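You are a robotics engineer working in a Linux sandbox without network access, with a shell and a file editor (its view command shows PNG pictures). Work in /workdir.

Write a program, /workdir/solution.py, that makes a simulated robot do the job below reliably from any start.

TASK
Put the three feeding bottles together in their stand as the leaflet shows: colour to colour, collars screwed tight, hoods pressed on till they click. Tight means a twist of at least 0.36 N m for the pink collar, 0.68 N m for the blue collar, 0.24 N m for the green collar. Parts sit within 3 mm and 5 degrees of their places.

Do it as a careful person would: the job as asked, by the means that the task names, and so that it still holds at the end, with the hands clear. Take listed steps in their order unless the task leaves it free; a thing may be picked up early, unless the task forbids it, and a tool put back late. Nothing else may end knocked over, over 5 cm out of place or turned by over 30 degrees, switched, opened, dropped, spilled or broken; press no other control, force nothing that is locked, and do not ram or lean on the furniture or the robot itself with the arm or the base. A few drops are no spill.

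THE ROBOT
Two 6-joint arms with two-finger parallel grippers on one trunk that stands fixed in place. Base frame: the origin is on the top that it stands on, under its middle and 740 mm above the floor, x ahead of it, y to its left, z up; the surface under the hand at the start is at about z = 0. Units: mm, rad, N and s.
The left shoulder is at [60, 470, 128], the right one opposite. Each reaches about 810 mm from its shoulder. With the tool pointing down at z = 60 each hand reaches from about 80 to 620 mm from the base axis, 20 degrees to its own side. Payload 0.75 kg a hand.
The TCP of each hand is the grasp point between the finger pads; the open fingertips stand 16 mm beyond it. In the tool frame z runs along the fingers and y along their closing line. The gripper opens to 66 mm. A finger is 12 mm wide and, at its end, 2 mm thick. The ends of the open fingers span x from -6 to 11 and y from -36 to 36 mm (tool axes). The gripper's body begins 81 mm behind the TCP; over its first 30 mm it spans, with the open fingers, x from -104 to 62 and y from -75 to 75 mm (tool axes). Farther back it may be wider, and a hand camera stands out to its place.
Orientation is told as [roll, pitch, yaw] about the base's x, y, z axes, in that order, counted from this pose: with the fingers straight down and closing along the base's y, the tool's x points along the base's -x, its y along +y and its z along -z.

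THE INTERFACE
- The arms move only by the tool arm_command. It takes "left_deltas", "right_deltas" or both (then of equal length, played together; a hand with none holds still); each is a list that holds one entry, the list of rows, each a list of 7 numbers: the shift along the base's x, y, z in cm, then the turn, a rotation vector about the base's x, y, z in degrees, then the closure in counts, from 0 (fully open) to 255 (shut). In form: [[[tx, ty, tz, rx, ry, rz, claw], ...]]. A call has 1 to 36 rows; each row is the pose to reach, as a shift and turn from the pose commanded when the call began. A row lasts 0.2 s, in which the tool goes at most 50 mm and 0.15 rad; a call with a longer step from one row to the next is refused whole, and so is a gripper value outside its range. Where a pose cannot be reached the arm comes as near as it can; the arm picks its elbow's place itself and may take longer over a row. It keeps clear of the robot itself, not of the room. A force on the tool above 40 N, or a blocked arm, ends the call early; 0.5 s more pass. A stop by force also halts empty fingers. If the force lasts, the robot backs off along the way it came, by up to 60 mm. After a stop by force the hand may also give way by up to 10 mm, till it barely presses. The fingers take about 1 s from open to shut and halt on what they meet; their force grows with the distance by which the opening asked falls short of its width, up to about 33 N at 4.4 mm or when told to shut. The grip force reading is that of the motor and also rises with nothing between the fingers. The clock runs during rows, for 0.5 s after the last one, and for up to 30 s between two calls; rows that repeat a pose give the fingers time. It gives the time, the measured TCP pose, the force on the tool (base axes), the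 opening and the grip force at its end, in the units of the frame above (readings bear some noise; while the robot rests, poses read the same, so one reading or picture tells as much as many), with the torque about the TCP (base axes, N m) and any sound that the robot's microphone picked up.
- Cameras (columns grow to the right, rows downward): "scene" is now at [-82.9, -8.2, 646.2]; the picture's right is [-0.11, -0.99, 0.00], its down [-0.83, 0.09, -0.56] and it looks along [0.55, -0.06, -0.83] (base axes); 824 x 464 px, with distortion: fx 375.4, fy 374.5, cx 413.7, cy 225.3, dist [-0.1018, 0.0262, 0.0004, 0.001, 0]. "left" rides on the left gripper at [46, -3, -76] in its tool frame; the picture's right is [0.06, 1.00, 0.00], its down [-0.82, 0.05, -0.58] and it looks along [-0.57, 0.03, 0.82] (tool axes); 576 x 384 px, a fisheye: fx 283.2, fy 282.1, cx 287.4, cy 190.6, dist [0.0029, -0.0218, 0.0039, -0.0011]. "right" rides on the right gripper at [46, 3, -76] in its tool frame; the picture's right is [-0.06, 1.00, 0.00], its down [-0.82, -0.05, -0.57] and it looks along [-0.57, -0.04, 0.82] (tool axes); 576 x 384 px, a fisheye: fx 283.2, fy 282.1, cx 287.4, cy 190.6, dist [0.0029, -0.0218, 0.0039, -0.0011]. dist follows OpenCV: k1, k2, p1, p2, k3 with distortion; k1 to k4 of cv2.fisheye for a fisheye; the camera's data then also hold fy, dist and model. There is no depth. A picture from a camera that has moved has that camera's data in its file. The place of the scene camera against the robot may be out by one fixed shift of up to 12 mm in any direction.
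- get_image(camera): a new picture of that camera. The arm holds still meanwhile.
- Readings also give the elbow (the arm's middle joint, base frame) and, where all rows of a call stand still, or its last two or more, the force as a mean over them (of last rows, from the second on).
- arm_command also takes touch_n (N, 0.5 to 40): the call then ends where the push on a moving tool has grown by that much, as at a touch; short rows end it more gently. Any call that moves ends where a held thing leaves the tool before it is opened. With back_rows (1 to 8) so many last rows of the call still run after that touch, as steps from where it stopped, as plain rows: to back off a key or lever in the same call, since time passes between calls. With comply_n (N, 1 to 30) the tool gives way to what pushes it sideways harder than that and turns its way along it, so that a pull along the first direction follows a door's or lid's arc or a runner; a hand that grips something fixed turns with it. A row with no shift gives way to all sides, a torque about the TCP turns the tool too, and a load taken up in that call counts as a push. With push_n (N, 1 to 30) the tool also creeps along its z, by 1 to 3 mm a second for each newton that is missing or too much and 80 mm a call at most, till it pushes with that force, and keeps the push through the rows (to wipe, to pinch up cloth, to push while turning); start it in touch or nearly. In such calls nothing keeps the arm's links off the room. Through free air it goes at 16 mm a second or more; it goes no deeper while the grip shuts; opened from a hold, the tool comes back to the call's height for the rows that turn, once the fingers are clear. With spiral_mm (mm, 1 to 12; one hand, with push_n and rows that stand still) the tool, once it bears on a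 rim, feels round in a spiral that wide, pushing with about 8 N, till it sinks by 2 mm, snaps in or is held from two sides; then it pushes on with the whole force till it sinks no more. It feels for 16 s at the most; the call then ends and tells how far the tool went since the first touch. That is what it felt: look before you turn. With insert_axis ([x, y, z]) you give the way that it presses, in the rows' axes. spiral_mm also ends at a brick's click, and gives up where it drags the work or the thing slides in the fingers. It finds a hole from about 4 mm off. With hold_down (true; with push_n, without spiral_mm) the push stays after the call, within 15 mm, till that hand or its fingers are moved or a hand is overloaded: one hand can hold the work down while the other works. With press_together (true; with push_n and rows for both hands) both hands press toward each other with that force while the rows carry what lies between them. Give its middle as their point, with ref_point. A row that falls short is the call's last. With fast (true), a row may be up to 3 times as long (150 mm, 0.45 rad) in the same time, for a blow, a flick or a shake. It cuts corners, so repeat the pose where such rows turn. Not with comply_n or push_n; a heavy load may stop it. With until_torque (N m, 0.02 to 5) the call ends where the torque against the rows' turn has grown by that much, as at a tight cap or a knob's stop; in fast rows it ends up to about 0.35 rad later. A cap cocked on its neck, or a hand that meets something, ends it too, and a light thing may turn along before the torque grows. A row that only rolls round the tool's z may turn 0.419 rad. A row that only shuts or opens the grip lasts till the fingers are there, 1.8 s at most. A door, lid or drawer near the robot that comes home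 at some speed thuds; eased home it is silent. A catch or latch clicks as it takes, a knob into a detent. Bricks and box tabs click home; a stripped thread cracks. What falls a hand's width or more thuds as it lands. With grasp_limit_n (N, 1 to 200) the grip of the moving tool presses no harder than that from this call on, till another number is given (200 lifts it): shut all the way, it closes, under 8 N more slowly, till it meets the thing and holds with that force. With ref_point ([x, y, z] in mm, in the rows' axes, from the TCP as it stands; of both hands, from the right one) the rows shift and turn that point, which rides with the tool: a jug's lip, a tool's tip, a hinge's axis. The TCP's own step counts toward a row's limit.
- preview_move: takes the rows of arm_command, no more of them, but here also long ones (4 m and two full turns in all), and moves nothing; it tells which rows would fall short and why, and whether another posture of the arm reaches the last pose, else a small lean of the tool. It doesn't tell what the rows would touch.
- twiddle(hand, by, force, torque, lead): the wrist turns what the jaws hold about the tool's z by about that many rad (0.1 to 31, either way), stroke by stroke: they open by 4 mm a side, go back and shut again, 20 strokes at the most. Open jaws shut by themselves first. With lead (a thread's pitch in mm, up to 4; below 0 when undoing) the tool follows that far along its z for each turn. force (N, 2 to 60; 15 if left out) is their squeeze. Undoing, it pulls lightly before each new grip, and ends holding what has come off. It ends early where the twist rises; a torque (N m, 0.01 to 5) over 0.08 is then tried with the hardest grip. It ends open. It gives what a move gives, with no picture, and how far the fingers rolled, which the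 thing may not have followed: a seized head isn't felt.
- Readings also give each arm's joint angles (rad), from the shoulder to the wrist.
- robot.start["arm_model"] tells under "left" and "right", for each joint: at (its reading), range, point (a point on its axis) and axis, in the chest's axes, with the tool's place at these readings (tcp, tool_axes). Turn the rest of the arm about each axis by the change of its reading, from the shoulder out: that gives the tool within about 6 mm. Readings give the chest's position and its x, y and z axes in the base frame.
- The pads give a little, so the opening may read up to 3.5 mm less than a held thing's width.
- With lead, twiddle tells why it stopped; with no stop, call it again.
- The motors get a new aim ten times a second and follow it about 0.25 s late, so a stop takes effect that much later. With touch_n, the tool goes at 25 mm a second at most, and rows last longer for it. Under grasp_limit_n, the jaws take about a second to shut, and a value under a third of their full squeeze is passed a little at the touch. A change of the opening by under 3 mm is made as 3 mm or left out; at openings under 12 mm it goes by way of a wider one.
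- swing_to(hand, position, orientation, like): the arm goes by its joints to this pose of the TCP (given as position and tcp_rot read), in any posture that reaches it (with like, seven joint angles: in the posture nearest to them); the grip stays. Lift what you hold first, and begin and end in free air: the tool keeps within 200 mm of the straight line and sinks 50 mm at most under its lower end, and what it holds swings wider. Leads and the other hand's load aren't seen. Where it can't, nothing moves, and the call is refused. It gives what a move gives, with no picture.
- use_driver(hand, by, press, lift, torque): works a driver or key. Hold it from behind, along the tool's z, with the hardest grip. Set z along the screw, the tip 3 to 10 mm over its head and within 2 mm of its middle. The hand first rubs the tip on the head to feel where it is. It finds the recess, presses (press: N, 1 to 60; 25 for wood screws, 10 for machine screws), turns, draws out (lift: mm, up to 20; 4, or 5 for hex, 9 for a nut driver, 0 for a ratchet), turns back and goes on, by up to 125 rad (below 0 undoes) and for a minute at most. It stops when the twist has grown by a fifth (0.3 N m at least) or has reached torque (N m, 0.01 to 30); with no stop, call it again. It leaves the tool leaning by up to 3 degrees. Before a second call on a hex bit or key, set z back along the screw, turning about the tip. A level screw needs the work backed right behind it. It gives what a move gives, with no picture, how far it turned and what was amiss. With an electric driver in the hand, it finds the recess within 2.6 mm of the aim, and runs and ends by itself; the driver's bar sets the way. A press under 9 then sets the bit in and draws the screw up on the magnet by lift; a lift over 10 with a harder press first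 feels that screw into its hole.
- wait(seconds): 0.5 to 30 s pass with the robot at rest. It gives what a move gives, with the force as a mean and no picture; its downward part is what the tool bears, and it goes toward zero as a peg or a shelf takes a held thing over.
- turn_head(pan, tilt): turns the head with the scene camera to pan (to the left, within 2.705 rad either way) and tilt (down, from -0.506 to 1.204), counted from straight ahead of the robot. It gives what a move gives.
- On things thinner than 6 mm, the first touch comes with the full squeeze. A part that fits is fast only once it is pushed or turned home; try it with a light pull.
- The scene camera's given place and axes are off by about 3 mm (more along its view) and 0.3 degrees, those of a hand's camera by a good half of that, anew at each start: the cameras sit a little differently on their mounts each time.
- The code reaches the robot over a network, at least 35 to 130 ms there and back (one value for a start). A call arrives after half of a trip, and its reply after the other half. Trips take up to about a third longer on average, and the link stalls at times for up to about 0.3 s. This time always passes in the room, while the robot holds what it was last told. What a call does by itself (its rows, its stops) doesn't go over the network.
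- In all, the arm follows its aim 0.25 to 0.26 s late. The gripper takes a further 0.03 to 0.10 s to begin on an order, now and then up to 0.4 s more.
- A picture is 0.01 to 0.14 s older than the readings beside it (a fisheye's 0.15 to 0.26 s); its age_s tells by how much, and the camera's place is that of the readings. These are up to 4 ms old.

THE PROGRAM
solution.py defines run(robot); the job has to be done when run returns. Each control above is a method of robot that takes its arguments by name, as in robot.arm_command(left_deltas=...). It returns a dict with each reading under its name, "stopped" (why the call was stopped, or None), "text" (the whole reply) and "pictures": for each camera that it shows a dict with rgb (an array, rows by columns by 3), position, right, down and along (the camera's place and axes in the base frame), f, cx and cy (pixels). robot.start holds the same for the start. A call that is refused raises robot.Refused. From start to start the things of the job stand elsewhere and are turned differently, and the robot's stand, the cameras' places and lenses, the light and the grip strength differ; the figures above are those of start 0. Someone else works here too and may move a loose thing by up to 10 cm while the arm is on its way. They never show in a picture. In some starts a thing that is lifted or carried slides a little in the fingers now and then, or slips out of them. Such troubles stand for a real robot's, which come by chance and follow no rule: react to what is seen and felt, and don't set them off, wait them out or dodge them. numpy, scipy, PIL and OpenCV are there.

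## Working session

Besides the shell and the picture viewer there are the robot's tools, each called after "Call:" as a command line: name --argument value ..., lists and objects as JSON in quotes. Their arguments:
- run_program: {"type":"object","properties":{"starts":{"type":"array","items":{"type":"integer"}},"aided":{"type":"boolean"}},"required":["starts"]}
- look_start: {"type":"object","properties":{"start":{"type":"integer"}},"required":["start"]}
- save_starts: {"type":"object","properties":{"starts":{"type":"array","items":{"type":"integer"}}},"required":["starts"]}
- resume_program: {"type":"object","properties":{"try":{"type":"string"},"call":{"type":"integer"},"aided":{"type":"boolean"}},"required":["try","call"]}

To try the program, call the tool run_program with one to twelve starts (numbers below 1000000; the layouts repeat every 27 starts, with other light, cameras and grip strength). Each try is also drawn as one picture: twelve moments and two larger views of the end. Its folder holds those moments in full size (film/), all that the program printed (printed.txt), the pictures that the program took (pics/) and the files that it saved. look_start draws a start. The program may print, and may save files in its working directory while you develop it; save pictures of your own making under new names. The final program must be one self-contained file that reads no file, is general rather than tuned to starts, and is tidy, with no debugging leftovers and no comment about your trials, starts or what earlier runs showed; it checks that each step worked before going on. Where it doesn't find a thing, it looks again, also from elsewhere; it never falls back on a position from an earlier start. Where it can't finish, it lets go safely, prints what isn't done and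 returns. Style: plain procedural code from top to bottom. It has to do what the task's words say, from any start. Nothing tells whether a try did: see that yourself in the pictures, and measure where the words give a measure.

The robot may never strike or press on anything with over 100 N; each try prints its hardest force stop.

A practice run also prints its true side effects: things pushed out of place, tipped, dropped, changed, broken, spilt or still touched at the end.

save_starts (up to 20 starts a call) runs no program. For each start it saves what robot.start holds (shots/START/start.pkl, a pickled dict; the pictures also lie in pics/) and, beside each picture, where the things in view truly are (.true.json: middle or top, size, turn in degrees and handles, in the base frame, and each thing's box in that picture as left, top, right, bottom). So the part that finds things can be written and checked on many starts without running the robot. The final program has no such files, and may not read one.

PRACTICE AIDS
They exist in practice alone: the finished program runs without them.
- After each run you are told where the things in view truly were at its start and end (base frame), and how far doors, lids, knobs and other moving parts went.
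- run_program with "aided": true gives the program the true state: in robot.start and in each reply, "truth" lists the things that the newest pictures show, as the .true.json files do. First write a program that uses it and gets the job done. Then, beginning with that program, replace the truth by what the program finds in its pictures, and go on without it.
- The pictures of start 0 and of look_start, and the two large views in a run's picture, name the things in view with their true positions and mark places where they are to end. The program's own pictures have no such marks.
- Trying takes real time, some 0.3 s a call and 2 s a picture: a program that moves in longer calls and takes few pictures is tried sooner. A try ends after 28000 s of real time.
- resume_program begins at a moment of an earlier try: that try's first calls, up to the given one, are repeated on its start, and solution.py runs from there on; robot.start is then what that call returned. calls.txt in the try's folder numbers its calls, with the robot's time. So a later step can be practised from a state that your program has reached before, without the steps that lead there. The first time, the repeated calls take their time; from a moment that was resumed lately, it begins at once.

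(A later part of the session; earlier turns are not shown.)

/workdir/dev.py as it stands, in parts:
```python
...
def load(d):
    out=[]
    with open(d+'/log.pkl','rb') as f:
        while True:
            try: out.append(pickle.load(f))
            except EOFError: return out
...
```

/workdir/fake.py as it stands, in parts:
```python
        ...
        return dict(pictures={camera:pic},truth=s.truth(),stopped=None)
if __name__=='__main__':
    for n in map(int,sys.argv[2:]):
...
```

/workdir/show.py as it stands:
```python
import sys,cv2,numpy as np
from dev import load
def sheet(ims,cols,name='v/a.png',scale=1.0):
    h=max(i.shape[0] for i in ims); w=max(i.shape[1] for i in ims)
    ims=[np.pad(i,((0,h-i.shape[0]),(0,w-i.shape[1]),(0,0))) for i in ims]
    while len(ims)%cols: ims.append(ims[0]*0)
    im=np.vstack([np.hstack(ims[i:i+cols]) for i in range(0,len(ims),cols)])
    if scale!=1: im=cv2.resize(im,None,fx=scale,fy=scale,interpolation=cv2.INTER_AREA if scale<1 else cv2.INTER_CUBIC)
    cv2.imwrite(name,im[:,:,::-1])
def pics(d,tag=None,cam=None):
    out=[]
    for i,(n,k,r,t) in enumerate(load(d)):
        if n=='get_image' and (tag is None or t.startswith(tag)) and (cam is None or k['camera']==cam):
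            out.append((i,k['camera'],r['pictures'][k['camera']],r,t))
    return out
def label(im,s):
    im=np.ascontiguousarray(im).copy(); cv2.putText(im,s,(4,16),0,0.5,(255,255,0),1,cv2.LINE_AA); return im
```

```bash
cd /workdir; cat src/p4_find.py; cat tracer.py; cat lg.sh build.sh
```

```text
# ---------------------------------------------------------------- finding things

TABLE = np.array([[230, -660], [720, 660]])     # where things are looked for
GRID = np.stack(np.meshgrid(np.arange(-30, 720, 3.0), np.arange(-660, 660, 3.0), indexing="ij"), -1)


def top_view(view, height):
    """The picture laid out on GRID at a height."""
    return sample(view["rgb"], project(view, np.dstack([GRID, np.full(GRID.shape[:2], height)])))


def find_rectangle(image, typical, half, seen_to):
    """Centre and axes of a bright rectangle in a top view, from its typical pixels and its edge up to some x."""
    slopes = np.array(np.gradient(cv2.GaussianBlur(image, (0, 0), 1)))
    slopes /= np.linalg.norm(slopes, axis=0) + 0.015
    filling = cv2.blur(typical.astype(np.float32), tuple(int(h / 1.5) for h in half[::-1]), borderType=cv2.BORDER_CONSTANT)
    size = int(np.hypot(*half) / 3) + 4
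    spots = np.stack(np.meshgrid(*[3.0 * np.arange(-size, size + 1)] * 2, indexing="ij"), -1)
    found = []
    for yaw in np.radians(np.arange(-18, 18.1, 1.2)):
        local = spots @ about(2, yaw)[:2, :2]
        filled = np.clip(0.5 - np.max(np.abs(local) - half, -1) / 6, 0, 1).astype(np.float32)
        merit = sum(cv2.filter2D(a, -1, b * (local[..., 0] < seen_to)) for a, b in zip(slopes, np.gradient(filled)))
        merit *= filling ** 3
        found.append((merit.max(), yaw, np.unravel_index(merit.argmax(), merit.shape)))
    _, yaw, spot = max(found)
    return np.append(GRID[spot], 0), about(2, yaw)


def on_mat(point):
    """How far inside the mat's edge a point lies."""
    centre, axes, half = ROOM["mat"]
    return np.min(half[:2] - np.abs((point - centre) @ axes)[..., :2], -1)


def floor_at(point):
    return MAT_TOP if on_mat(point) > 0 else 0.0


def find_room(view):
    """Finds the mat, the leaflet on its dark base and the cloth in the scene picture."""
    rgb = top_view(view, MAT_TOP) + 15
    blueness = np.log(rgb[..., 2] / rgb[..., 0])
    half = np.array([150.0, 350.0, MAT_TOP])
    ROOM["mat"] = (*find_rectangle(blueness, blueness > np.percentile(blueness, 76), half[:2], 200), half)
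    grey = top_view(view, 2).mean(2) + 15
    dark = (grey < 0.55 * np.median(grey)) & (np.abs(GRID[..., 1]) < 350)
    centre, axes = find_rectangle(-np.log(grey), dark, np.array([96.0, 210.0]), 70)
    ROOM["leaflet"] = (centre + axes @ [18.5, 0, 133], axes @ about(1, np.radians(-30)), np.array([4, 212, 155]))
    ROOM["easel"] = (centre + axes @ [-40, 0, 110], axes, np.array([56, 212, 110]))
    orange = colour_share(view, top_view(view, 45), "orange") > 0.5
    count, labels, stats, _ = cv2.connectedComponentsWithStats(cv2.morphologyEx(
        orange.astype(np.uint8), cv2.MORPH_OPEN, np.ones((5, 5), np.uint8)))
    spots = [GRID[labels == i].mean(0) for i in range(1, count) if stats[i, 4] > 1000]
    ROOM["cloth"] = [[*spot, h / 2, 0, 0, 1, r, h / 2] for spot in spots for r, h in ((105, 30), (85, 75), (62, 112))]


def balance_white(views):
    """Sets each camera's gains so that the mat has the same colour in all of them."""
    centre, axes, half = ROOM["mat"]
    points = centre + (np.stack(combinations(np.linspace(-1, 1, 12), np.linspace(-1, 1, 24), [1.2]), 1) * half * 0.8) @ axes.T
    for camera in {view["camera"] for view in views}:
        values = []
        for view in (v for v in views if v["camera"] == camera):
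            pixels = project(view, points)
            values.append(sample(view["rgb"], pixels)[np.all(np.abs(pixels - view["centre"]) < view["centre"], 1)])
        values = np.concatenate(values)
        values = values[(values.min(1) > 60) & (values.max(1) < 245)]
        if len(values) > 30:
            GAINS[camera] = (np.array([0.9, 1, 1.1]) / np.median(values / values[:, 1:2], 0)).astype(np.float32)


def missing():
    """Kind and colour of all that isn't known at present."""
    wanted = [(kind, colour) for kind in ("ring", "bottle", "collar", "hood") for colour in COLOURS]
    wanted += [("teat", "latex")] * 3
    for thing in THINGS:
        wanted.remove((thing["kind"], thing["colour"]))
    return wanted


def blank_sheet(mask, view, centre, axes, half):
    """Clears the pixels that show a flat sheet, which spans the y and z of its axes."""
    steps = np.linspace(-1, 1, 9)
    pixels = project(view, centre + (np.column_stack(combinations([0], steps, steps)) * half) @ axes.T).reshape(9, 9, 2)
    for i, j in product(range(8), range(8)):
        cell = pixels[i:i + 2, j:j + 2].reshape(4, 2)
        if np.ptp(cell, axis=0).max() < 250:
            cv2.fillConvexPoly(mask, cv2.convexHull(cell.astype(np.int32)), 0)


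def loose_blobs(view, colour):
    """Size (mm2) and centre pixel of each patch of a colour over the table that no known thing explains."""
    mask = ((colour_share(view, view["rgb"], colour) > 0.65) & (view["clear_to"] == FAR)).astype(np.uint8)
    blank_sheet(mask, view, *ROOM["leaflet"])
    if colour == "latex":
        blank_sheet(mask, view, np.array([TABLE[1, 0] + 130, 0, 0]), about(1, np.pi / 2), np.array([0, 900, 150]))
    for thing in THINGS:
        if thing["colour"] == colour and (middle_of(thing) - view["place"]) @ view["axes"][:, 2] > 0:
            hull = cv2.convexHull(np.round(project(view, hull_points(thing))).astype(np.int32))
            cv2.fillConvexPoly(mask, hull, 0)
            cv2.polylines(mask, [hull], True, 0, 6)
    _, _, stats, pixels = cv2.connectedComponentsWithStats(mask)
    blobs = []
    for area, pixel in zip(stats[1:, 4], pixels[1:]):
        point = point_at(view, pixel, 45) if area > 25 else None
        if point is not None and np.all((point[:2] > TABLE[0] - 40) & (point[:2] < TABLE[1] + 70)):
            size = area * (np.linalg.norm(point - view["place"]) / view["focal"][0]) ** 2
            if 200 < size < 12000:
                blobs.append((size, pixel))
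    return blobs


def postures(kind, fallen):
    """The axes with which a thing may stand or lie."""
    rise = {"bottle": 0.0, "teat": -0.2, "collar": 0.0, "hood": 0.0}.get(kind)
    if kind == "ring" or not (fallen or kind == "bottle"):
        return [UP]
    return [UP] + [-UP] * fallen + [unit(np.array([np.cos(a), np.sin(a), rise])) for a in np.arange(12) * np.pi / 6]


def views_of(thing, views, count=6):
    """The pictures that show a thing best."""
    merit = [seen_outline(v, thing)["share"] / np.linalg.norm(middle_of(thing) - v["place"]) for v in views]
    return [views[i] for i in np.argsort(merit)[::-1][:count] if merit[i] > 0]


def free_body(thing):
    return [thing], [8, 8, 3, 1, 1, 1] if thing["kind"] == "ring" else [8, 8, 4, 10, 10, 10], LEVEL


def clashes(thing):
    """Whether a supposed thing would be where a known one is, or off the table."""
    middle = middle_of(thing)
    rest = thing["foot"][2] + lowest_point(thing["kind"], thing["axis"]) - (10 if thing["kind"] == "ring" else 0)
    return (np.any(middle[:2] < TABLE[0]) or np.any(middle[:2] > TABLE[1]) or not -9 < rest < 24
            or any(np.linalg.norm(middle - middle_of(t)) < 28 for t in THINGS if t is not thing))


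def explain_blob(view, pixel, colour, views, fallen):
    """The missing thing, in the pose, that fits a patch of colour best; with its support."""
    guesses = []
    for kind in sorted({kind for kind, c in missing() if c == colour}):
        for axis in postures(kind, fallen):
            foot_height = (PLATE_TOP if kind == "ring" else 6) - lowest_point(kind, axis)
            point = point_at(view, pixel, foot_height + axis[2] * colour_height(kind))
            if point is not None:
                guess = {"kind": kind, "colour": colour, "axis": axis, "foot": point - axis * colour_height(kind),
                         "ring": None, "unsure": fallen and kind != "ring"}
                guesses.append((slide_to_colours(view, [guess], 24), guess))
    best = 0.0, None
    for merit, guess in sorted(guesses, key=lambda g: -g[0])[:8 if fallen else 5]:
        near = views_of(guess, views, 5) if merit > 0.15 else []
        if not near:
            continue
        adjust([free_body(guess)], near, (7, 4, 3, 2))
        rivals = [guess]
        if guess["kind"] == "bottle" and lean_of(guess["axis"]) > 45:
            rivals.append(dict(guess, foot=guess["foot"] + guess["axis"] * sum(BAND), axis=-guess["axis"]))
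        for rival in rivals:
            score, seen = support([rival], near)
            score *= min(1, 0.55 + seen)
            if score > best[0] and not clashes(rival):
                best = score, rival
    return best


def search(views, fallen=False):
    """Adds to THINGS whatever of the missing things these pictures show."""
    for colour in COLOURS + ("latex",):
        tried = []
        for enough in (0.72, 0.6, 0.5):
            for view in views:
                fresh = True
                while fresh and any(c == colour for _, c in missing()):
                    fresh = False
                    for _, pixel in sorted(loose_blobs(view, colour), key=lambda b: -b[0]):
                        known = [t for t in tried if t[0] is view and np.linalg.norm(t[1] - pixel) < 3]
                        score, thing = known[0][2] if known else explain_blob(view, pixel, colour, views, fallen)
                        tried.append((view, pixel, (score, thing)))
                        if score > enough and (thing["kind"], colour) in missing() and not clashes(thing):
                            THINGS.append(thing)
                            fresh = True
                            break


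def rest_body(thing):
    """A thing as a body for fitting; one that stands flat is put straight and kept so."""
    flat = lean_of(thing["axis"]) < 4 and abs(on_mat(thing["foot"])) > 6
    if thing["kind"] == "ring" or (flat and abs(thing["foot"][2] - floor_at(thing["foot"])) < 6):
        height = PLATE_TOP if thing["kind"] == "ring" else floor_at(thing["foot"])
        thing["foot"] = np.append(middle_of(thing)[:2], height)
        thing["axis"] = UP
        return [thing], [8, 8, 0.4, 0.4, 0.4, 0.4], LEVEL
    return [thing], [8, 8, 3, 6, 6, 6], LEVEL


def aim_cameras(views):
    """A first estimate of the arms' errors, from where the hands' pictures show the things' colours."""
    for reach in (45, 14):
        rows, misses = [], []
        for view, thing in product(views, THINGS):
            point = thing["foot"] + thing["axis"] * colour_height(thing["kind"])
            if view["fisheye"] and np.linalg.norm(point - view["place"]) < 520 and seen_outline(view, thing)["share"] > 0.6:
                shift, merit = best_shift(view, [thing], reach)
                if merit > 0.3:
                    push = (project(view, point + 0.1 * np.eye(3)) - project(view, point)).T / 0.1
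                    rows.append(np.hstack([push, np.cross(point, push)]) @ camera_slopes(view))
                    misses.append(shift)
        if rows:
            correct_cameras(robust_step(np.vstack(rows), np.concatenate(misses), 1 / 60, reach / 5, ERROR_SPREAD, ERRORS), views)


def calibrate(views):
    """Finds all things, and with them the errors of the arms and cameras; views[0] is the scene's."""
    GAINS.update({camera: np.ones(3, np.float32) for camera in ERRORS_OF})
    find_room(views[0])
    balance_white(views)
    search(views[:1])
    aim_cameras(views)
    adjust([free_body(t) for t in THINGS], views, (7, 5, 3), calibrate=True)
    THINGS[:] = [t for t in THINGS if support([t], views_of(t, views))[0] > 0.6]
    search(views)
    adjust([free_body(t) for t in THINGS], views, (3, 2), calibrate=True)
    find_room(views[0])
    adjust([rest_body(t) for t in THINGS], views, (3, 2, 2), calibrate=True)
"""Development only: logs calls and steps of the program, with comparison to the truth when aided."""
import sys,os,pickle,time,traceback,numpy as np
np.set_printoptions(precision=1,suppress=True,linewidth=200,floatmode='fixed')
STATE='THINGS ROOM ERRORS GAINS MOUNT COMMAND CLAW SLIDING TRIM HELD READING ADRIFT NOT_FOUND CHANCE'.split()
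KNOWN={'stopped','text','clock','truth','pictures','arm_model','heard','chest position','chest axes','head pan, tilt'}
class Rec:
    def __init__(s,robot,n=0):
        s.r=robot; s.start=robot.start; s.Refused=robot.Refused; s.n=n; s.f=open('log.pkl','wb'); s.truth={}; s.clock=0
        pickle.dump(('start',{},robot.start,n),s.f)
    def __getattr__(s,name):
        def f(**k):
            s.n+=1
            try: r=getattr(s.r,name)(**k)
            except s.Refused as e:
                pickle.dump((name,k,{'refused':str(e)},s.n),s.f); print('      ? %d refused %s %s'%(s.n,name,str(e)[:200])); raise
            odd=[k for k in r if k not in KNOWN and not k.startswith(('left_','right_','taken','left joints allow','right joints allow'))]
            if odd or 'out of reach' in r.get('text',''): print('      ? %d %s %s'%(s.n,name,[(k,str(r[k])[:150]) for k in odd]),[l[:200] for l in r.get('text','').split('\n') if 'reach' in l])
            q=dict(r,text=r.get('text','') if r.get('stopped') or r.get('heard') or odd else '',pictures={c:{a:b for a,b in p.items() if a!='rgb'} for c,p in r.get('pictures',{}).items()})
            pickle.dump((name,k,q,s.n),s.f); s.f.flush()
            s.clock=r.get('clock',s.clock)
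            if name=='get_image':
                for t in r.get('truth') or []:
                    if 'size' in t: s.truth.setdefault(t['name'],[]); s.truth[t['name']]=[(n,u) for n,u in s.truth[t['name']] if n>s.n-3]+[(s.n,t)]
            if r.get('stopped') or r.get('heard'): print('      ! %d %s | %s'%(s.n,r.get('stopped'),r.get('heard')))
            return r
        return f
def install(G):
    R={'depth':0}
    def true_of(t,fresh=4):
        r=R['r']
        if t['kind']=='ring':
            c=r.truth.get('bottle stand')
            if not c: return ''
            u=c[-1][1]; d=np.array([np.cos(np.radians(u['yaw'])),np.sin(np.radians(u['yaw'])),0]); k=['pink','blue','green'].index(t['colour'])-1
            return ' err %s'%(t['foot']-(np.array(u['centre'])+85*k*d-[0,0,6]))
        c=[u for n,u in r.truth.get(G['name_of'](t).replace('bottle','feeding bottle'),[]) if n>r.n-fresh]
        if not c: return ''
        m=G['middle_of'](t); u=min(c,key=lambda u:np.linalg.norm(m-u['centre']))
        return ' err %s true z %.0f tilt %s yaw %.0f'%(m-u['centre'],u['centre'][2],u['tilt'],u['yaw'])
    def show(a):
        if isinstance(a,dict) and 'kind' in a: return '<%s %s %.0f°%s>'%(G['name_of'](a),a['foot'],G['lean_of'](a['axis']),' in '+a['ring'] if a['ring'] else '')
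        if isinstance(a,dict) and 'turner' in a: return 'plan(%s tilt %d first %.0f stroke %d hold h%d tilt %.0f merit %.0f)'%(a['turner'],a['tilt'],a['first'],a['stroke'],a['hold_height'],G['lean_of'](-a['hold_axes'][:,2]),a['hold_merit'])
        if isinstance(a,np.ndarray) and a.shape==(3,3): return 'axes(tilt %.0f head %.0f)'%(G['lean_of'](-a[:,2]),np.degrees(np.arctan2(-a[0,1],a[1,1])))
        if isinstance(a,(list,tuple)) and a and isinstance(a[0],dict): return '[views]' if 'rgb' in a[0] else ' '.join(map(show,a))
        if isinstance(a,dict): return '{}'
        if isinstance(a,(float,np.floating)): return '%.2f'%a
        if callable(a) and not isinstance(a,Rec): return a.__name__
        return '' if isinstance(a,Rec) else str(a)
    def say(*a): print('%4d %5.0f'%(R['r'].n,R['r'].clock),' '*R['depth'],*a,flush=True)
    def wrap(name,before=True,after=None):
        f=G.get(name)
        if f is None: return
        def g(*a,**k):
            if before: say(name,*[show(x) for x in a])
            R['depth']+=1; t=time.process_time()
            try: r=f(*a,**k)
            except Exception as e:
                if after and not before: say(name,'X',after(None,*a))
                raise
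            finally: R['depth']-=1
            if after:
                s=after(r,*a)
                if s: say(name,'->',s,'(cpu %.0f)'%(time.process_time()-t) if time.process_time()-t>4 else '')
            return r
        g.__name__=name; G[name]=g
    RD=G['READING']
    F=lambda h:'F %s w %.1f'%(np.array(RD[h+'_force']),RD[h+'_width'])
    def all_things(r,*a): return 'missing %s\n'%G['missing']()+'\n'.join('            '+show(t)+true_of(t,99) for t in G['THINGS'])
    for n in 'transfer carry_stand screw_collar press_hood put_back move_aside pick_up put_down put_in'.split(): wrap(n)
    wrap('calibrate',False,all_things); wrap('look_around',True,all_things)
    wrap('best_stand_place',False,lambda r:show(r) if r else 'none')
    wrap('search',False,lambda r,*a:'missing %s'%G['missing']())
    wrap('refit',False,lambda r,p,v:show(p)+true_of(p)+' sup %.2f'%G['support']([p],v[:1])[0])
    wrap('check_hold',False,lambda r,h,v:(lambda p,f,a:'%s in tool %s %s sup %.2f w %.1f'%(show(p)+true_of(p),f,a*57.3,G['support']([p],[v])[0],RD[h+'_width']))(*G['HELD'][h][0]) if G['HELD'][h] else '')
    wrap('settle',False,lambda r,rb,h,*a:'%s %s'%(r,F(h)))
    wrap('lower',False,lambda r,rb,h,g,ht:'%s (aim %.0f) off %s %s'%(show(r),ht,(G['HELD'][h][0][0]['foot']-g['foot'])[:2],F(h)) if G['HELD'][h] else '')
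    wrap('wiggle',False,lambda r,rb,h,g,*a:'%s off %s %s'%(show(r),(G['HELD'][h][0][0]['foot']-g['foot'])[:2],F(h)))
    wrap('seat_seen',False,lambda r,p,c,v,*a:'' if r is None else 'off %s lean %.1f seat-nominal %s sup %s%s'%(p['foot']-r['foot'],G['lean_of'](p['axis']),r['foot']-G['seat_of'](p['kind'],G['ring_of'](c))['foot'],' '.join('%.2f/%.1f'%G['support']([p],[u]) for u in v),true_of(p)))
    wrap('command_anew',False,lambda r,rb,h,q:'%s off %s'%(h,G['pose_now'](h)[0]-G['forward'](G['ARM'][h],q)[0]))
    wrap('watching_joints',False,lambda r,h,*a:'none' if r is None else '' if np.abs(r-G['joints_now'](h)).max()<0.03 else '%s %s %s'%(h,G['forward'](G['ARM'][h],r)[0],show(G['forward'](G['ARM'][h],r)[1])))
    wrap('find_again',False,lambda r,p,v:show(p)+' => '+(show(r)+true_of(r) if r else 'none'))
    attempt=G['attempt']
    def noting(robot,step,*a):
        def f(robot,*a):
            try: step(robot,*a)
            except (G['Setback'],robot.Refused): raise
            except Exception: print('BUG',traceback.format_exc()); raise
        return attempt(robot,f,*a)
    G['attempt']=noting
    G['TIME_ALLOWED']=G.get('LIMIT',1300)
    wrap('close_on',False,lambda r,rb,h,k,s:'%s %s %s'%(h,k,F(h)) if k!='collar' or abs(RD[h+'_width']-54.3)>1 else '')
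    wrap('check_seated',False,lambda r,p,g,v:str(r))
    wrap('follow_stand',False,lambda r,v,s:(lambda x:' '.join(true_of(t) for t in G['rings']()[::2]) if x else '')(R['r'].truth and len(G['rings']())==3 and not any(t['kind']=='ring' for t in G['carried']())))
    def stroke(r,rb,plan,c):
        h=plan['turner']; o=G['OTHER'][h]
        return 'turned %.0f head %.0f/%s own %.2f hold %.2f wary %s z %.1f %s hold %s'%(c['turned'],G['heading_now'](h,plan['first']),show(r),G['twist_on'](h,c),G['twist_on'](o,c),c.get('wary'),(G['pose_now'](h)[0]+G['pose_now'](h)[1]@G['GRIP_POINT'])[2],F(h),F(o))
    wrap('screw_stroke',False,stroke)
    persist=G['persist']
    def checkpointed(robot,step,*a):
        if R.get('saved')!=R['r'].n:
            R['saved']=R['r'].n; RD.pop('pictures',None); pickle.dump({k:G[k] for k in STATE},open('ck%04d.pkl'%R['r'].n,'wb'))
        return persist(robot,step,*a)
    G['persist']=checkpointed
    run=G['run']
    def traced(robot):
        out=sys.stdout; sys.stdout=open('out.txt','w'); n=0
        if os.path.exists('/workdir/resume.txt'):
            path=open('/workdir/resume.txt').read().strip(); n=int(path[-8:-4])
            for k,v in pickle.load(open(path,'rb')).items():
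                if k=='ERRORS': G['correct_cameras'](v,[])
                elif isinstance(v,list): G[k][:]=v
                elif isinstance(v,(dict,set)): G[k].update(v)
                else: G[k]=v
            G['survey']=lambda robot:None
        R['r']=r=Rec(robot,n)
        try: run(r)
        except Exception: traceback.print_exc(file=sys.stdout); print('CRASH',traceback.format_exc().split('\n')[-2],file=out)
        say('END',G['left_to_do']())
        sys.stdout.close(); sys.stdout=out
        print('setbacks',open('out.txt').read().count('Setback:'),'bugs',open('out.txt').read().count('BUG'),'undone',len(G['left_to_do']()))
    G['run']=traced
#!/bin/sh
# sh lg.sh RUN START FROM TO : the trace between two call numbers
awk -v a=$3 -v b=$4 '/^ *[0-9]+ +[0-9]+ /{n=$1} n>=a && n<=b' runs/$1_start$2/out.txt | grep -v 'follow_stand\|^            <\|put_down\|look_around $' | sed 's/  */ /g; s/\[ /[/g; s/latex //g; s/ true z / z/; s/in tool/T/' | cut -c1-170
#!/bin/sh
# sh build.sh [dev]
cd /workdir; cat src/p[1-7]*.py > solution.py
[ "$1" = dev ] && printf '\n\nimport sys\nsys.path.insert(0, "/workdir")\nimport tracer\ntracer.install(globals())\n' >> solution.py
python3 -m py_compile solution.py && wc -l solution.py
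```

```bash
cd /workdir; for s in 46 48 49 44; do echo "== $s"; grep -n -B7 "Setback: can't see how" runs/022_start$s/out.txt | grep -v follow_stand | sed 's/  */ /g; s/\[ /[/g' | cut -c1-200 | head -22; done
```

```text
== 46
96- 142 198 pick_up left <pink bottle [503.4 379.2 30.4] 91°> axes(tilt 69 head -87)
97- 144 201 settle -> [1.0 0.6 -0.2] F [4.8 2.2 -3.2] w 66.0 
98- 145 203 close_on -> left bottle F [2.6 1.7 -0.2] w 53.0 
99- 147 204 check_hold -> <pink bottle [501.3 378.9 82.7] 91°> err [0.1 2.3 3.4] true z 78 tilt 90 yaw -175 in tool [-28.2 0.4 86.7] [21.4 -0.3 -53.2] sup 0.00 w 53.0 
100- 147 204 put_in left <pink bottle [528.9 52.9 18.5] 0° in pink>
102- 152 214 check_hold -> <pink bottle [529.7 51.9 68.5] 0°> err [1.6 5.9 1.0] true z 130 tilt 2 yaw 3 in tool [-28.2 0.4 86.7] [21.4 -0.3 -53.2] sup 0.00 w 53.0 
103:Setback: can't see how the pink bottle sits in the hand
--
119- 170 235 pick_up left <pink bottle [507.0 376.8 31.1] 91°> axes(tilt 69 head -86)
120- 172 239 settle -> [0.7 0.4 0.3] F [0.5 -0.4 -3.0] w 66.0 
121- 173 240 close_on -> left bottle F [0.8 -0.7 0.6] w 53.3 
122- 175 242 check_hold -> <pink bottle [506.6 377.3 82.0] 91°> err [-0.3 1.7 1.9] true z 79 tilt 90 yaw -174 in tool [-27.7 0.7 87.6] [21.7 -0.5 -53.0] sup 0.00 w 53.3 
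123- 175 242 put_in left <pink bottle [527.0 54.6 18.3] 0° in pink>
125- 179 249 check_hold -> <pink bottle [527.4 53.3 68.5] 0°> err [2.3 4.8 0.0] true z 131 tilt 2 yaw -6 in tool [-27.7 0.7 87.6] [21.7 -0.5 -53.0] sup 0.00 w 53.3 
126:Setback: can't see how the pink bottle sits in the hand
--
142- 197 269 pick_up left <pink bottle [507.9 380.5 27.6] 90°> axes(tilt 68 head -83)
143- 199 273 settle -> [0.1 1.5 0.2] F [6.2 2.1 -1.9] w 66.0 
144- 200 274 close_on -> left bottle F [3.7 0.7 0.7] w 52.7 
145- 202 276 check_hold -> <pink bottle [507.9 378.6 81.0] 90°> err [0.4 5.7 1.5] true z 79 tilt 90 yaw -174 in tool [-28.4 0.4 85.8] [21.4 -0.3 -53.2] sup 0.00 w 52.7 
146- 202 276 put_in left <pink bottle [526.5 54.1 18.3] 0° in pink>
148- 207 286 check_hold -> <pink bottle [527.2 51.6 67.3] 0°> err [1.9 3.6 3.8] true z 126 tilt 1 yaw -23 in tool [-28.4 0.4 85.8] [21.4 -0.3 -53.2] sup 0.00 w 52.7 
== 48
72- 104 133 pick_up right <blue bottle [372.6 -403.3 39.8] 93°> axes(tilt 71 head 93)
73- 106 137 settle -> [-1.0 0.1 -0.7] F [0.8 0.0 -3.2] w 65.7 
74- 107 139 close_on -> right bottle F [-1.2 1.0 0.7] w 51.6 
75- 109 141 check_hold -> <blue bottle [375.9 -403.5 93.0] 94°> err [3.1 2.2 8.8] true z 80 tilt 91 yaw -2 in tool [-26.7 -0.6 88.3] [21.2 0.4 -53.2] sup 0.00 w 51.6 
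76- 109 141 put_in right <blue bottle [449.1 -36.3 18.8] 0° in blue>
78- 113 148 check_hold -> <blue bottle [450.5 -36.6 69.3] 0°> err [7.3 -10.5 -5.2] true z 137 tilt 5 yaw -117 in tool [-26.7 -0.6 88.3] [21.2 0.4 -53.2] sup 0.00 w 51.6 
79:Setback: can't see how the blue bottle sits in the hand
--
95- 130 166 pick_up right <blue bottle [364.8 -407.8 33.6] 92°> axes(tilt 70 head 92)
96- 132 170 settle -> [0.2 -0.2 0.4] F [-1.5 -0.5 -1.7] w 66.0 
97- 133 172 close_on -> right bottle F [-0.6 0.9 0.5] w 53.1 
98- 135 174 check_hold -> <blue bottle [365.1 -407.9 86.8] 92°> err [3.2 1.6 4.3] true z 80 tilt 91 yaw 0 in tool [-28.4 -0.4 88.0] [21.7 0.3 -53.0] sup 0.00 w 53.1 
99- 135 174 put_in right <blue bottle [449.4 -37.2 17.3] 0° in blue>
101- 139 180 check_hold -> <blue bottle [449.5 -36.0 67.5] 0°> err [-2.6 -1.4 -4.0] true z 134 tilt 4 yaw 161 in tool [-28.4 -0.4 88.0] [21.7 0.3 -53.0] sup 0.00 w 52.5 
102:Setback: can't see how the blue bottle sits in the hand
--
118- 156 196 pick_up right <blue bottle [355.8 -404.2 39.2] 93°> axes(tilt 71 head 93)
119- 158 200 settle -> [0.3 -0.9 -0.5] F [1.4 -2.1 -2.7] w 65.4 
120- 159 202 close_on -> right bottle F [1.4 -2.9 0.6] w 51.9 
121- 161 203 check_hold -> <blue bottle [355.3 -403.9 93.3] 93°> err [4.2 3.8 8.5] true z 81 tilt 91 yaw 1 in tool [-27.2 -0.4 86.8] [21.1 0.3 -53.3] sup 0.00 w 51.9 
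122- 161 203 put_in right <blue bottle [449.3 -36.5 16.6] 0° in blue>
124- 165 210 check_hold -> <blue bottle [448.9 -37.3 66.6] 0°> err [5.8 -11.1 -5.9] true z 135 tilt 3 yaw -85 in tool [-27.2 -0.4 86.8] [21.1 0.3 -53.3] sup 0.00 w 51.9 
== 49
65- 92 140 pick_up right <blue bottle [407.4 -437.8 32.7] 91°> axes(tilt 69 head 97)
66- 94 144 settle -> [-0.3 -0.5 -0.5] F [-2.3 1.6 -1.9] w 65.9 
67- 95 146 close_on -> right bottle F [1.4 -1.3 0.0] w 53.2 
68- 97 148 check_hold -> <blue bottle [407.9 -437.9 84.0] 92°> err [3.7 2.1 4.0] true z 78 tilt 90 yaw 5 in tool [-28.4 -0.7 87.8] [21.6 0.4 -53.1] sup 0.00 w 53.2 
69- 97 148 put_in right <blue bottle [449.9 -111.1 18.4] 0° in blue>
71- 101 153 check_hold -> <blue bottle [447.9 -111.4 69.2] 0°> err [-1.9 3.7 -2.3] true z 134 tilt 2 yaw 52 in tool [-28.4 -0.7 87.8] [21.6 0.4 -53.1] sup 0.00 w 53.2 
72:Setback: can't see how the blue bottle sits in the hand
--
107- 122 174 pick_up right <blue bottle [399.5 -440.8 32.3] 91°> axes(tilt 69 head 96)
108- 124 178 settle -> [0.5 -0.6 -0.3] F [2.6 -2.3 -2.6] w 65.9 
109- 125 180 close_on -> right bottle F [3.9 -3.6 0.4] w 52.7 
110- 127 182 check_hold -> <blue bottle [398.8 -440.5 84.7] 92°> err [4.6 1.4 4.6] true z 78 tilt 91 yaw 5 in tool [-27.5 -0.1 87.3] [21.0 0.1 -53.3] sup 0.00 w 52.7 
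111- 127 182 put_in right <blue bottle [450.3 -110.9 16.8] 0° in blue>
113- 131 186 check_hold -> <blue bottle [450.0 -109.9 68.1] 0°> err [-1.0 3.8 -1.4] true z 132 tilt 2 yaw 71 in tool [-27.5 -0.1 87.3] [21.0 0.1 -53.3] sup 0.00 w 52.7 
114:Setback: can't see how the blue bottle sits in the hand
== 44
55- 82 118 pick_up right <blue bottle [434.3 -400.4 33.2] 92°> axes(tilt 69 head 90)
56- 84 123 settle -> [1.0 0.0 0.2] F [-1.0 1.0 -3.2] w 66.0 
57- 85 125 close_on -> right bottle F [0.6 -0.1 0.2] w 52.6 
58- 87 127 check_hold -> <blue bottle [430.9 -399.6 85.9] 92°> err [2.9 4.0 4.3] true z 79 tilt 90 yaw -180 in tool [-29.0 -1.9 87.7] [21.7 1.3 -53.0] sup 0.00 w 52.6 
59- 87 127 put_in right <blue bottle [448.8 -36.4 18.2] 0° in blue>
61- 91 132 check_hold -> <blue bottle [445.2 -37.0 68.8] 0°> err [-2.8 1.0 -4.7] true z 136 tilt 3 yaw -163 in tool [-29.0 -1.9 87.7] [21.7 1.3 -53.0] sup 0.00 w 52.1 
62:Setback: can't see how the blue bottle sits in the hand
```

```bash
cd /workdir; cat lib.py; python3 - <<'E'
import cv2,numpy as np
ims=[cv2.imread(f'runs/022_start{s}/pics/{n:03d}_{c}.png') for s,n,c in [(46,148,'left'),(46,151,'left'),(48,110,'right'),(49,98,'right')]]
print([None if i is None else i.shape for i in ims])
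import glob
print(sorted(glob.glob('runs/022_start46/pics/1[45]*png')))
if all(i is not None for i in ims): cv2.imwrite('v/a.png',np.vstack([np.hstack(ims[:2]),np.hstack(ims[2:])]))
E
```

```text
import glob,sys,time,json,pickle,os
sys.path.insert(0,'/workdir')
def fresh(upto='9'):
    G={}
    for f in sorted(glob.glob('/workdir/src/p[0-9]*.py')):
        if os.path.basename(f)[1]<=upto: exec(compile(open(f).read(),f,'exec'),G)
    class M: pass
    m=M(); m.__dict__=G; return m
import numpy as np,cv2
from dev import load
from show import sheet,label
def start_truth(s):
    seen={}
    for c in ['scene','left','right']:
        for t in json.load(open(f'/workdir/shots/{s%27}/pics/000_{c}.true.json'))['things']: seen.setdefault((t['name'],tuple(t.get('centre',[0]))),t)
    return list(seen.values())
class One:
    def __init__(s,r): s.r=r
    def get_image(s,camera): return s.r
def log_views(m,L,lo=0,hi=10**9):
    V=[]; st=L[0][2]; m.READING.update(st)
    if not m.MOUNT:
      for h in m.HANDS:
        p,R=m.read_pose(h); cp,cR=m.told_pose(st['pictures'][h]); m.MOUNT[h]=((cp-p)@R,R.T@cR)
    for i,(n,k,r,t) in enumerate(L):
        if 'left_position' in r: m.READING.update(r)
        if n=='get_image' and lo<=i<=hi: v=m.take_view(One(r),k['camera']); v['i']=i; v['truth']=r.get('truth'); v['tag']=t; V.append(v)
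    return V
def draw(m,v,things=None,scale=1):
    im=cv2.resize(v['rgb'],None,fx=scale,fy=scale,interpolation=cv2.INTER_CUBIC)
    for th in (things if things is not None else m.THINGS):
        l=m.seen_outline(v,th)
        for x,c in zip(l['pixels'],l['coloured']): cv2.circle(im,tuple(np.round(((x+.5)*scale-.5)*16).astype(int)),8,(255,255,0) if c else (255,0,0),-1,cv2.LINE_AA,4)
    return im
def truth_points(T):
    out=[]
    for t in T:
        if 'size' not in t: continue
        n=t['name']; c=np.array(t['centre'],float)
        if n=='bottle stand':
            d=np.array([np.cos(np.radians(t['yaw'])),np.sin(np.radians(t['yaw'])),0])
            out+=[(col+' ring',c+85*k*d+[0,0,5],0) for k,col in((-1,'pink'),(0,'blue'),(1,'green'))]
        elif n.split()[-1] in('teat','collar','hood','bottle'): out.append((n.replace('feeding ',''),c,t['tilt']))
    return out
def compare(m,T,things=None):
    rows=[]
    for n,c,tilt in truth_points(T):
        cand=[t for t in (things or m.THINGS) if m.name_of(t)==n]
        if not cand: rows.append((n,None,None)); continue
        t=min(cand,key=lambda t:np.linalg.norm(m.middle_of(t)-c)); rows.append((n,m.middle_of(t)-c,m.lean_of(t['axis'])-tilt))
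    return rows
def restore(s,upto='9',hi=41):
    m=fresh(upto); E,T,R,G,M=pickle.load(open(f'/tmp/cal{s}.pkl','rb')); m.correct_cameras(E,[]); m.THINGS[:]=T; m.ROOM.update(R); m.GAINS.update(G); m.MOUNT.update(M); return m
def crop(m,v,th,size=200,reach=2):
    c=m.project(v,m.middle_of(th)); r=v['focal'][0]*(22+m.HEIGHT[th['kind']]*0.5)/np.linalg.norm(m.middle_of(th)-v['place'])*1.25; k=size/2/r
    A=np.array([[k,0,size/2-k*c[0]],[0,k,size/2-k*c[1]]]); im=cv2.warpAffine(v['rgb'],A,(size,size),flags=cv2.INTER_CUBIC)
    l=m.seen_outline(v,th)
    if len(l['pixels']):
        off,cl=m.find_edges(v,th,l,reach); ok=(cl>0)&(np.abs(off)<0.7+0.7*l['scale'])
        for x,o,q in zip(l['pixels'],ok,cl): cv2.circle(im,tuple(np.round((A@[*x,1])*16).astype(int)),14,(255,255,0) if o else (255,0,0) if q>0 else (0,255,255),-1,cv2.LINE_AA,4)
    return label(im,'%s%d %.2f'%(v['camera'][0],v['i'],m.support([th],[v])[0]))
def aligned(R,T):
    P=np.array([c for (n,c,_),r in zip(truth_points(T),R) if r[1] is not None]); E=np.array([r[1] for r in R if r[1] is not None]); ok=np.linalg.norm(E-np.median(E,0),axis=1)<10
    w=np.sum(((P-P[ok].mean(0))[:,0]*(E-E[ok].mean(0))[:,1]-(P-P[ok].mean(0))[:,1]*(E-E[ok].mean(0))[:,0])[ok])/np.sum((P-P[ok].mean(0))[ok,:2]**2)
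    f=lambda c:E[ok].mean(0)*[1,1,0]+np.cross([0,0,w],c-P[ok].mean(0))
    return f,np.degrees(w)
def true_things(m,T):
    out=[]
    for t in T:
        if 'size' not in t: continue
        n=t['name'].replace('feeding ',''); c=np.array(t['centre'],float)
        if n=='bottle stand':
            d=np.array([np.cos(np.radians(t['yaw'])),np.sin(np.radians(t['yaw'])),0])
            out+=[dict(kind='ring',colour=col,foot=np.append((c+85*k*d)[:2],c[2]-6),axis=np.array([0,0,1.]),ring=None) for k,col in((-1,'pink'),(0,'blue'),(1,'green'))]
        elif n.split()[-1] in('teat','collar','hood','bottle'):
            col,kind=n.split(); a=np.radians(t['tilt'])
            if t['tilt']>60: y=np.radians(t['yaw']); h=np.array([np.cos(y),np.sin(y),0])
            else:
                mt=[u for u in T if u['name']=='bottle mat'][0]; A=m.about(2,np.radians(mt['yaw']-90)); l=(c-mt['centre'])@A; k=int(np.argmax(np.abs(l[:2])-[150,350])); h=A[:,k]*np.sign(l[k])
            ax=h*np.sin(a)+[0,0,np.cos(a)]
            out.append(dict(kind=kind,colour=col,foot=c-ax*m.HEIGHT[kind]/2,axis=ax,ring=None))
    return out
def true_room(m,T):
    g=lambda n:[t for t in T if n in t['name']]; R={}
    mt=g('bottle mat')[0]; R['mat']=(np.array(mt['centre'][:2]+[0.]),m.about(2,np.radians(mt['yaw']-90)),np.array([150.,350,8]))
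    lf=g('leaflet')[0]; c=np.array(lf['centre'][:2]+[0.]); A=m.about(2,np.radians(lf['yaw']-90))
    R['leaflet']=(c+A@[18.5,0,133],A@m.about(1,np.radians(-30)),np.array([4,212,155])); R['easel']=(c+A@[-40,0,110],A,np.array([56,212,110]))
    R['cloth']=[[*s['centre'][:2],h/2,0,0,1,r,h/2] for s in g('shirt') for r,h in ((105,30),(85,75),(62,112))]
    return R
[None, None, (384, 576, 3), (384, 576, 3)]
['runs/022_start46/pics/140_left.png', 'runs/022_start46/pics/141_scene.png', 'runs/022_start46/pics/142_right.png', 'runs/022_start46/pics/146_left.png', 'runs/022_start46/pics/149_left.png', 'runs/022_start46/pics/150_scene.png', 'runs/022_start46/pics/151_right.png', 'runs/022_start46/pics/156_left.png', 'runs/022_start46/pics/157_scene.png', 'runs/022_start46/pics/158_right.png'][ WARN:0@0.009] global loadsave.cpp:275 findDecoder imread_('runs/022_start46/pics/148_left.png'): can't open/read file: check file path/integrity
[ WARN:0@0.009] global loadsave.cpp:275 findDecoder imread_('runs/022_start46/pics/151_left.png'): can't open/read file: check file path/integrity
```

View /workdir/v/a.png

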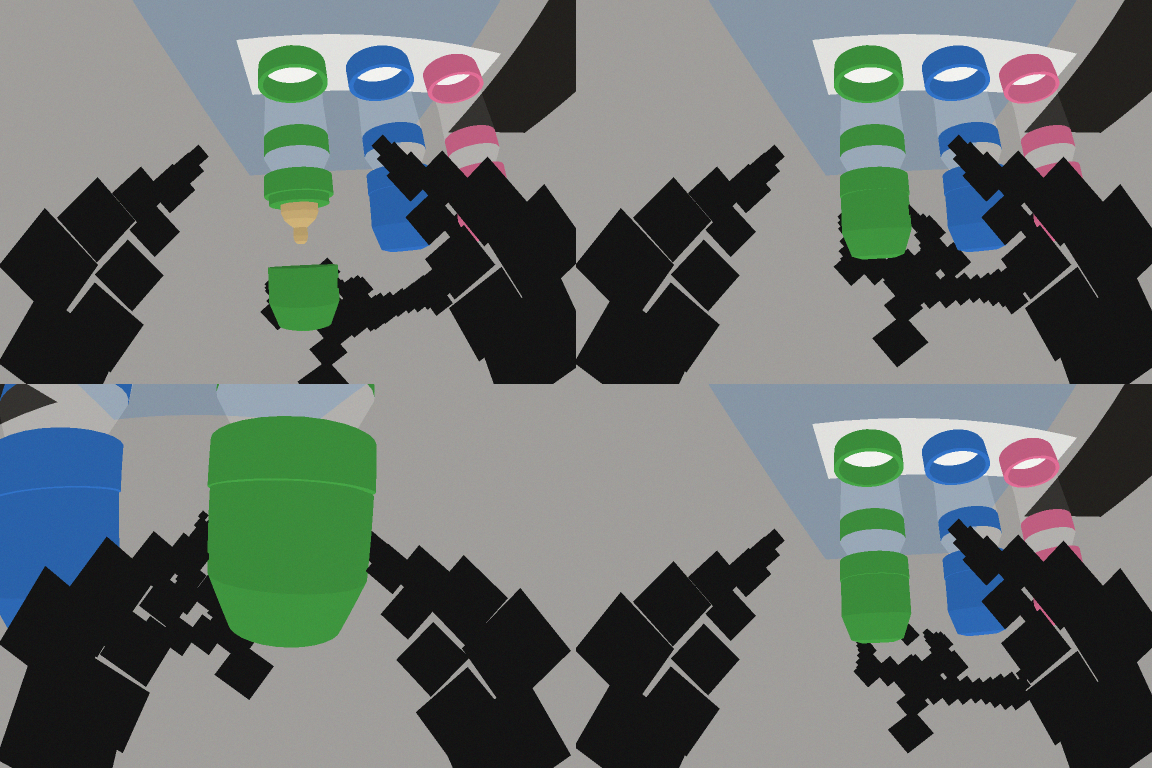

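```bash
cd /workdir; ls runs/022_start48/pics/1[01]*png runs/022_start49/pics/09*png | xargs -n1 basename | tr '\n' ' '; cat > mont.py <<'E'
"""python3 mont.py RUN START:N[,N..] ... -> v/a.png"""
import cv2,numpy as np,glob,sys
ims=[]
for a in sys.argv[2:]:
    s,ns=a.split(':')
    for n in ns.split(','):
        f=glob.glob(f'/workdir/runs/{sys.argv[1]}_start{s}/pics/{int(n):03d}_*.png')
        if not f: print('none',a,n); continue
        im=cv2.imread(f[0]); im=cv2.resize(im,(576,384)) if im.shape[1]==576 else cv2.copyMakeBorder(im[40:424,124:700],0,0,0,0,0)
        cv2.putText(im,f'{s}:{f[0].split("/")[-1][:-4]}',(4,16),0,0.5,(0,255,255),1); ims.append(im)
w=2 if len(ims)<=4 else 3
while len(ims)%w: ims.append(0*ims[0])
o=np.vstack([np.hstack(ims[i:i+w]) for i in range(0,len(ims),w)])
if w==3: o=cv2.resize(o,None,fx=.8,fy=.8,interpolation=cv2.INTER_AREA)
cv2.imwrite('/workdir/v/a.png',o)
E
python3 mont.py 022 46:146,149 48:110 49:98
```

```text
103_left.png 104_scene.png 105_right.png 108_left.png 109_scene.png 110_right.png 114_right.png 115_scene.png 116_left.png 118_right.png 119_scene.png 093_right.png 094_scene.png 095_left.png 098_right.png 099_scene.png 
```

View /workdir/v/a.png

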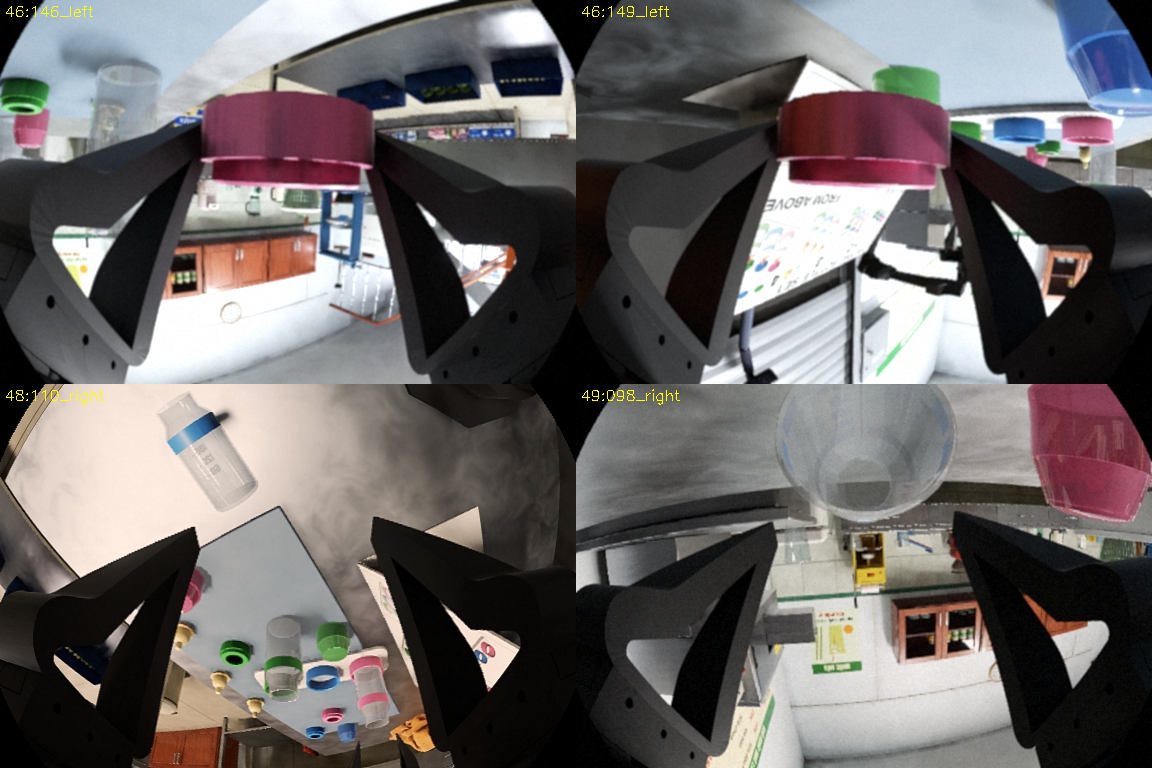

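```bash
cd /workdir; ls runs/022_start46 | grep -v '^ck'; ls runs/022_start46/pics/*.png | xargs -n1 basename | head -40 | tr '\n' ' '; ls runs/022_start46/pics/*.png | wc -l; head -c 900 runs/022_start46/calls.txt; cat dev.py | head -40; cat runs/022_start46/pics/146_left.json | head -c 600
```

```text
calls.txt
film
film.png
log.pkl
out.txt
pics
printed.txt
solution.py
000_left.png 000_right.png 000_scene.png 006_scene.png 007_left.png 008_right.png 010_scene.png 011_left.png 012_right.png 014_left.png 015_right.png 018_left.png 019_right.png 021_left.png 022_right.png 025_left.png 026_right.png 029_left.png 030_right.png 032_left.png 033_right.png 036_left.png 037_right.png 041_right.png 042_scene.png 043_left.png 048_right.png 050_right.png 051_scene.png 052_left.png 058_right.png 059_scene.png 060_left.png 064_left.png 065_scene.png 066_right.png 073_left.png 074_scene.png 075_right.png 080_left.png 412
1 0.8 s swing_to
2 1.6 s swing_to
3 2.8 s turn_head
4 5.8 s arm_command
5 5.8 s get_image
6 6.0 s get_image
7 6.1 s get_image
8 8.7 s arm_command
9 9.0 s get_image
10 9.1 s get_image
11 9.2 s get_image
12 12.2 s arm_command
13 12.3 s get_image
14 12.4 s get_image
15 14.8 s arm_command
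16 14.9 s get_image
17 15.0 s get_image
18 18.6 s arm_command
19 18.7 s get_image
20 18.8 s get_image
21 22.1 s arm_command
22 22.2 s get_image
23 22.3 s get_image
24 27.4 s arm_command
25 27.4 s get_image
26 27.5 s get_image
27 31.1 s arm_command
28 31.2 s get_image
29 31.4 s get_image
30 34.2 s arm_command
31 34.2 s get_image
32 34.4 s get_image
33 56.8 s arm_command
34 59.3 s arm_command
35 59.4 s get_image
36 59.5 s get_image
37 59.6 s get_image
38 61.5 s arm_command
39 62.9 s arm_command
40 64.7 s arm_command
41 64.8 s get_image
42 67.8 s arm_command
43 67.9 s get_image
44 68.0 s get_image
45 68.1 s geimport numpy as np, pickle, atexit
from kin import *
np.set_printoptions(precision=3,suppress=True,linewidth=200)
class Rec:
    def __init__(s, robot):
        s.r=robot; s.start=robot.start; s.Refused=robot.Refused; s.n=0; s.f=open('log.pkl','wb'); s.last=robot.start; s.tag=''
        pickle.dump(('start',{},robot.start,''),s.f)
    def __getattr__(s,name):
        def f(**k):
            s.n+=1
            r=getattr(s.r,name)(**k)
            pickle.dump((name,k,r,s.tag),s.f); s.f.flush()
            if 'left_position' in r: s.last=r
            return r
        return f
def load(d):
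    out=[]
    with open(d+'/log.pkl','rb') as f:
        while True:
            try: out.append(pickle.load(f))
            except EOFError: return out
CMD={}; CLAW={'left':0,'right':0}
def init(robot):
    r=Rec(robot)
    for h in SIDE: CMD[h]=pose(r.start,h)
    return r
def rows_to(hand, path, claw):
    p0,R0=CMD[hand]
    return [[float(v) for v in list((p-p0)/10)+list(Rot.from_matrix(R@R0.T).as_rotvec(degrees=True))]+[claw] for p,R in path]
def send(r,hand,path,claw=None,**k):
    if claw is not None: CLAW[hand]=claw
    fine=[]; p0,R0=CMD[hand]
    for p,R in path:
        rv=Rot.from_matrix(R@R0.T).as_rotvec(); n=int(max(np.linalg.norm(p-p0)/45,np.linalg.norm(rv)/0.14))+1
        fine+=[(p0+(p-p0)*i/n,Rot.from_rotvec(rv*i/n).as_matrix()@R0) for i in range(1,n+1)]; p0,R0=p,R
    path=fine
    for i in range(0,len(path),36):
        part=path[i:i+36]
        rd=r.arm_command(**{hand+'_deltas':[rows_to(hand,part,CLAW[hand])]},**k)
        CMD[hand]=part[-1]
{"position": [592.7, 72.8, 88.2], "right": [0.7899, 0.6129, -0.0197], "down": [-0.0101, 0.0453, 0.9989], "along": [0.6132, -0.7889, 0.042], "f": 283.2, "cx": 287.4, "cy": 190.6, "fy": 282.1, "dist": [0.0029, -0.0218, 0.0039, -0.0011], "model": "fisheye", "age_s": 0.242}xargs: basename: terminated by signal 13
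```

```bash
cd /workdir; cat > mont.py <<'E'
"""python3 mont.py RUN START:N[,N..] ... -> v/a.png (N: call numbers of the trace)"""
import cv2,numpy as np,glob,sys,os
from dev import load
def pic_files(d):
    L=load(d); calls=[t for n,k,r,t in L if n=='get_image']
    fs=sorted([f for f in glob.glob(d+'/pics/*.png') if not os.path.basename(f).startswith('000')],key=lambda f:int(os.path.basename(f).split('_')[0]))
    assert abs(len(fs)-len(calls))<=0,(len(fs),len(calls))
    return dict(zip(calls,fs))
if __name__=='__main__':
  ims=[]
  for a in sys.argv[2:]:
    s,ns=a.split(':'); P=pic_files(f'/workdir/runs/{sys.argv[1]}_start{s}')
    for n in ns.split(','):
        n=max(k for k in P if k<=int(n)); f=P[n]
        im=cv2.imread(f); im=im if im.shape[1]==576 else im[40:424,124:700].copy()
        cv2.putText(im,f'{s}:{n} {f.split("_")[-1][:-4]}',(4,16),0,0.5,(0,255,255),1); ims.append(im)
  w=2 if len(ims)<=4 else 3
  while len(ims)%w: ims.append(0*ims[0])
  o=np.vstack([np.hstack(ims[i:i+w]) for i in range(0,len(ims),w)])
  if w==3: o=cv2.resize(o,None,fx=.8,fy=.8,interpolation=cv2.INTER_AREA)
  cv2.imwrite('/workdir/v/a.png',o)
E
python3 mont.py 022 46:147,150 48:109 49:97
```

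```text
(no output)
```

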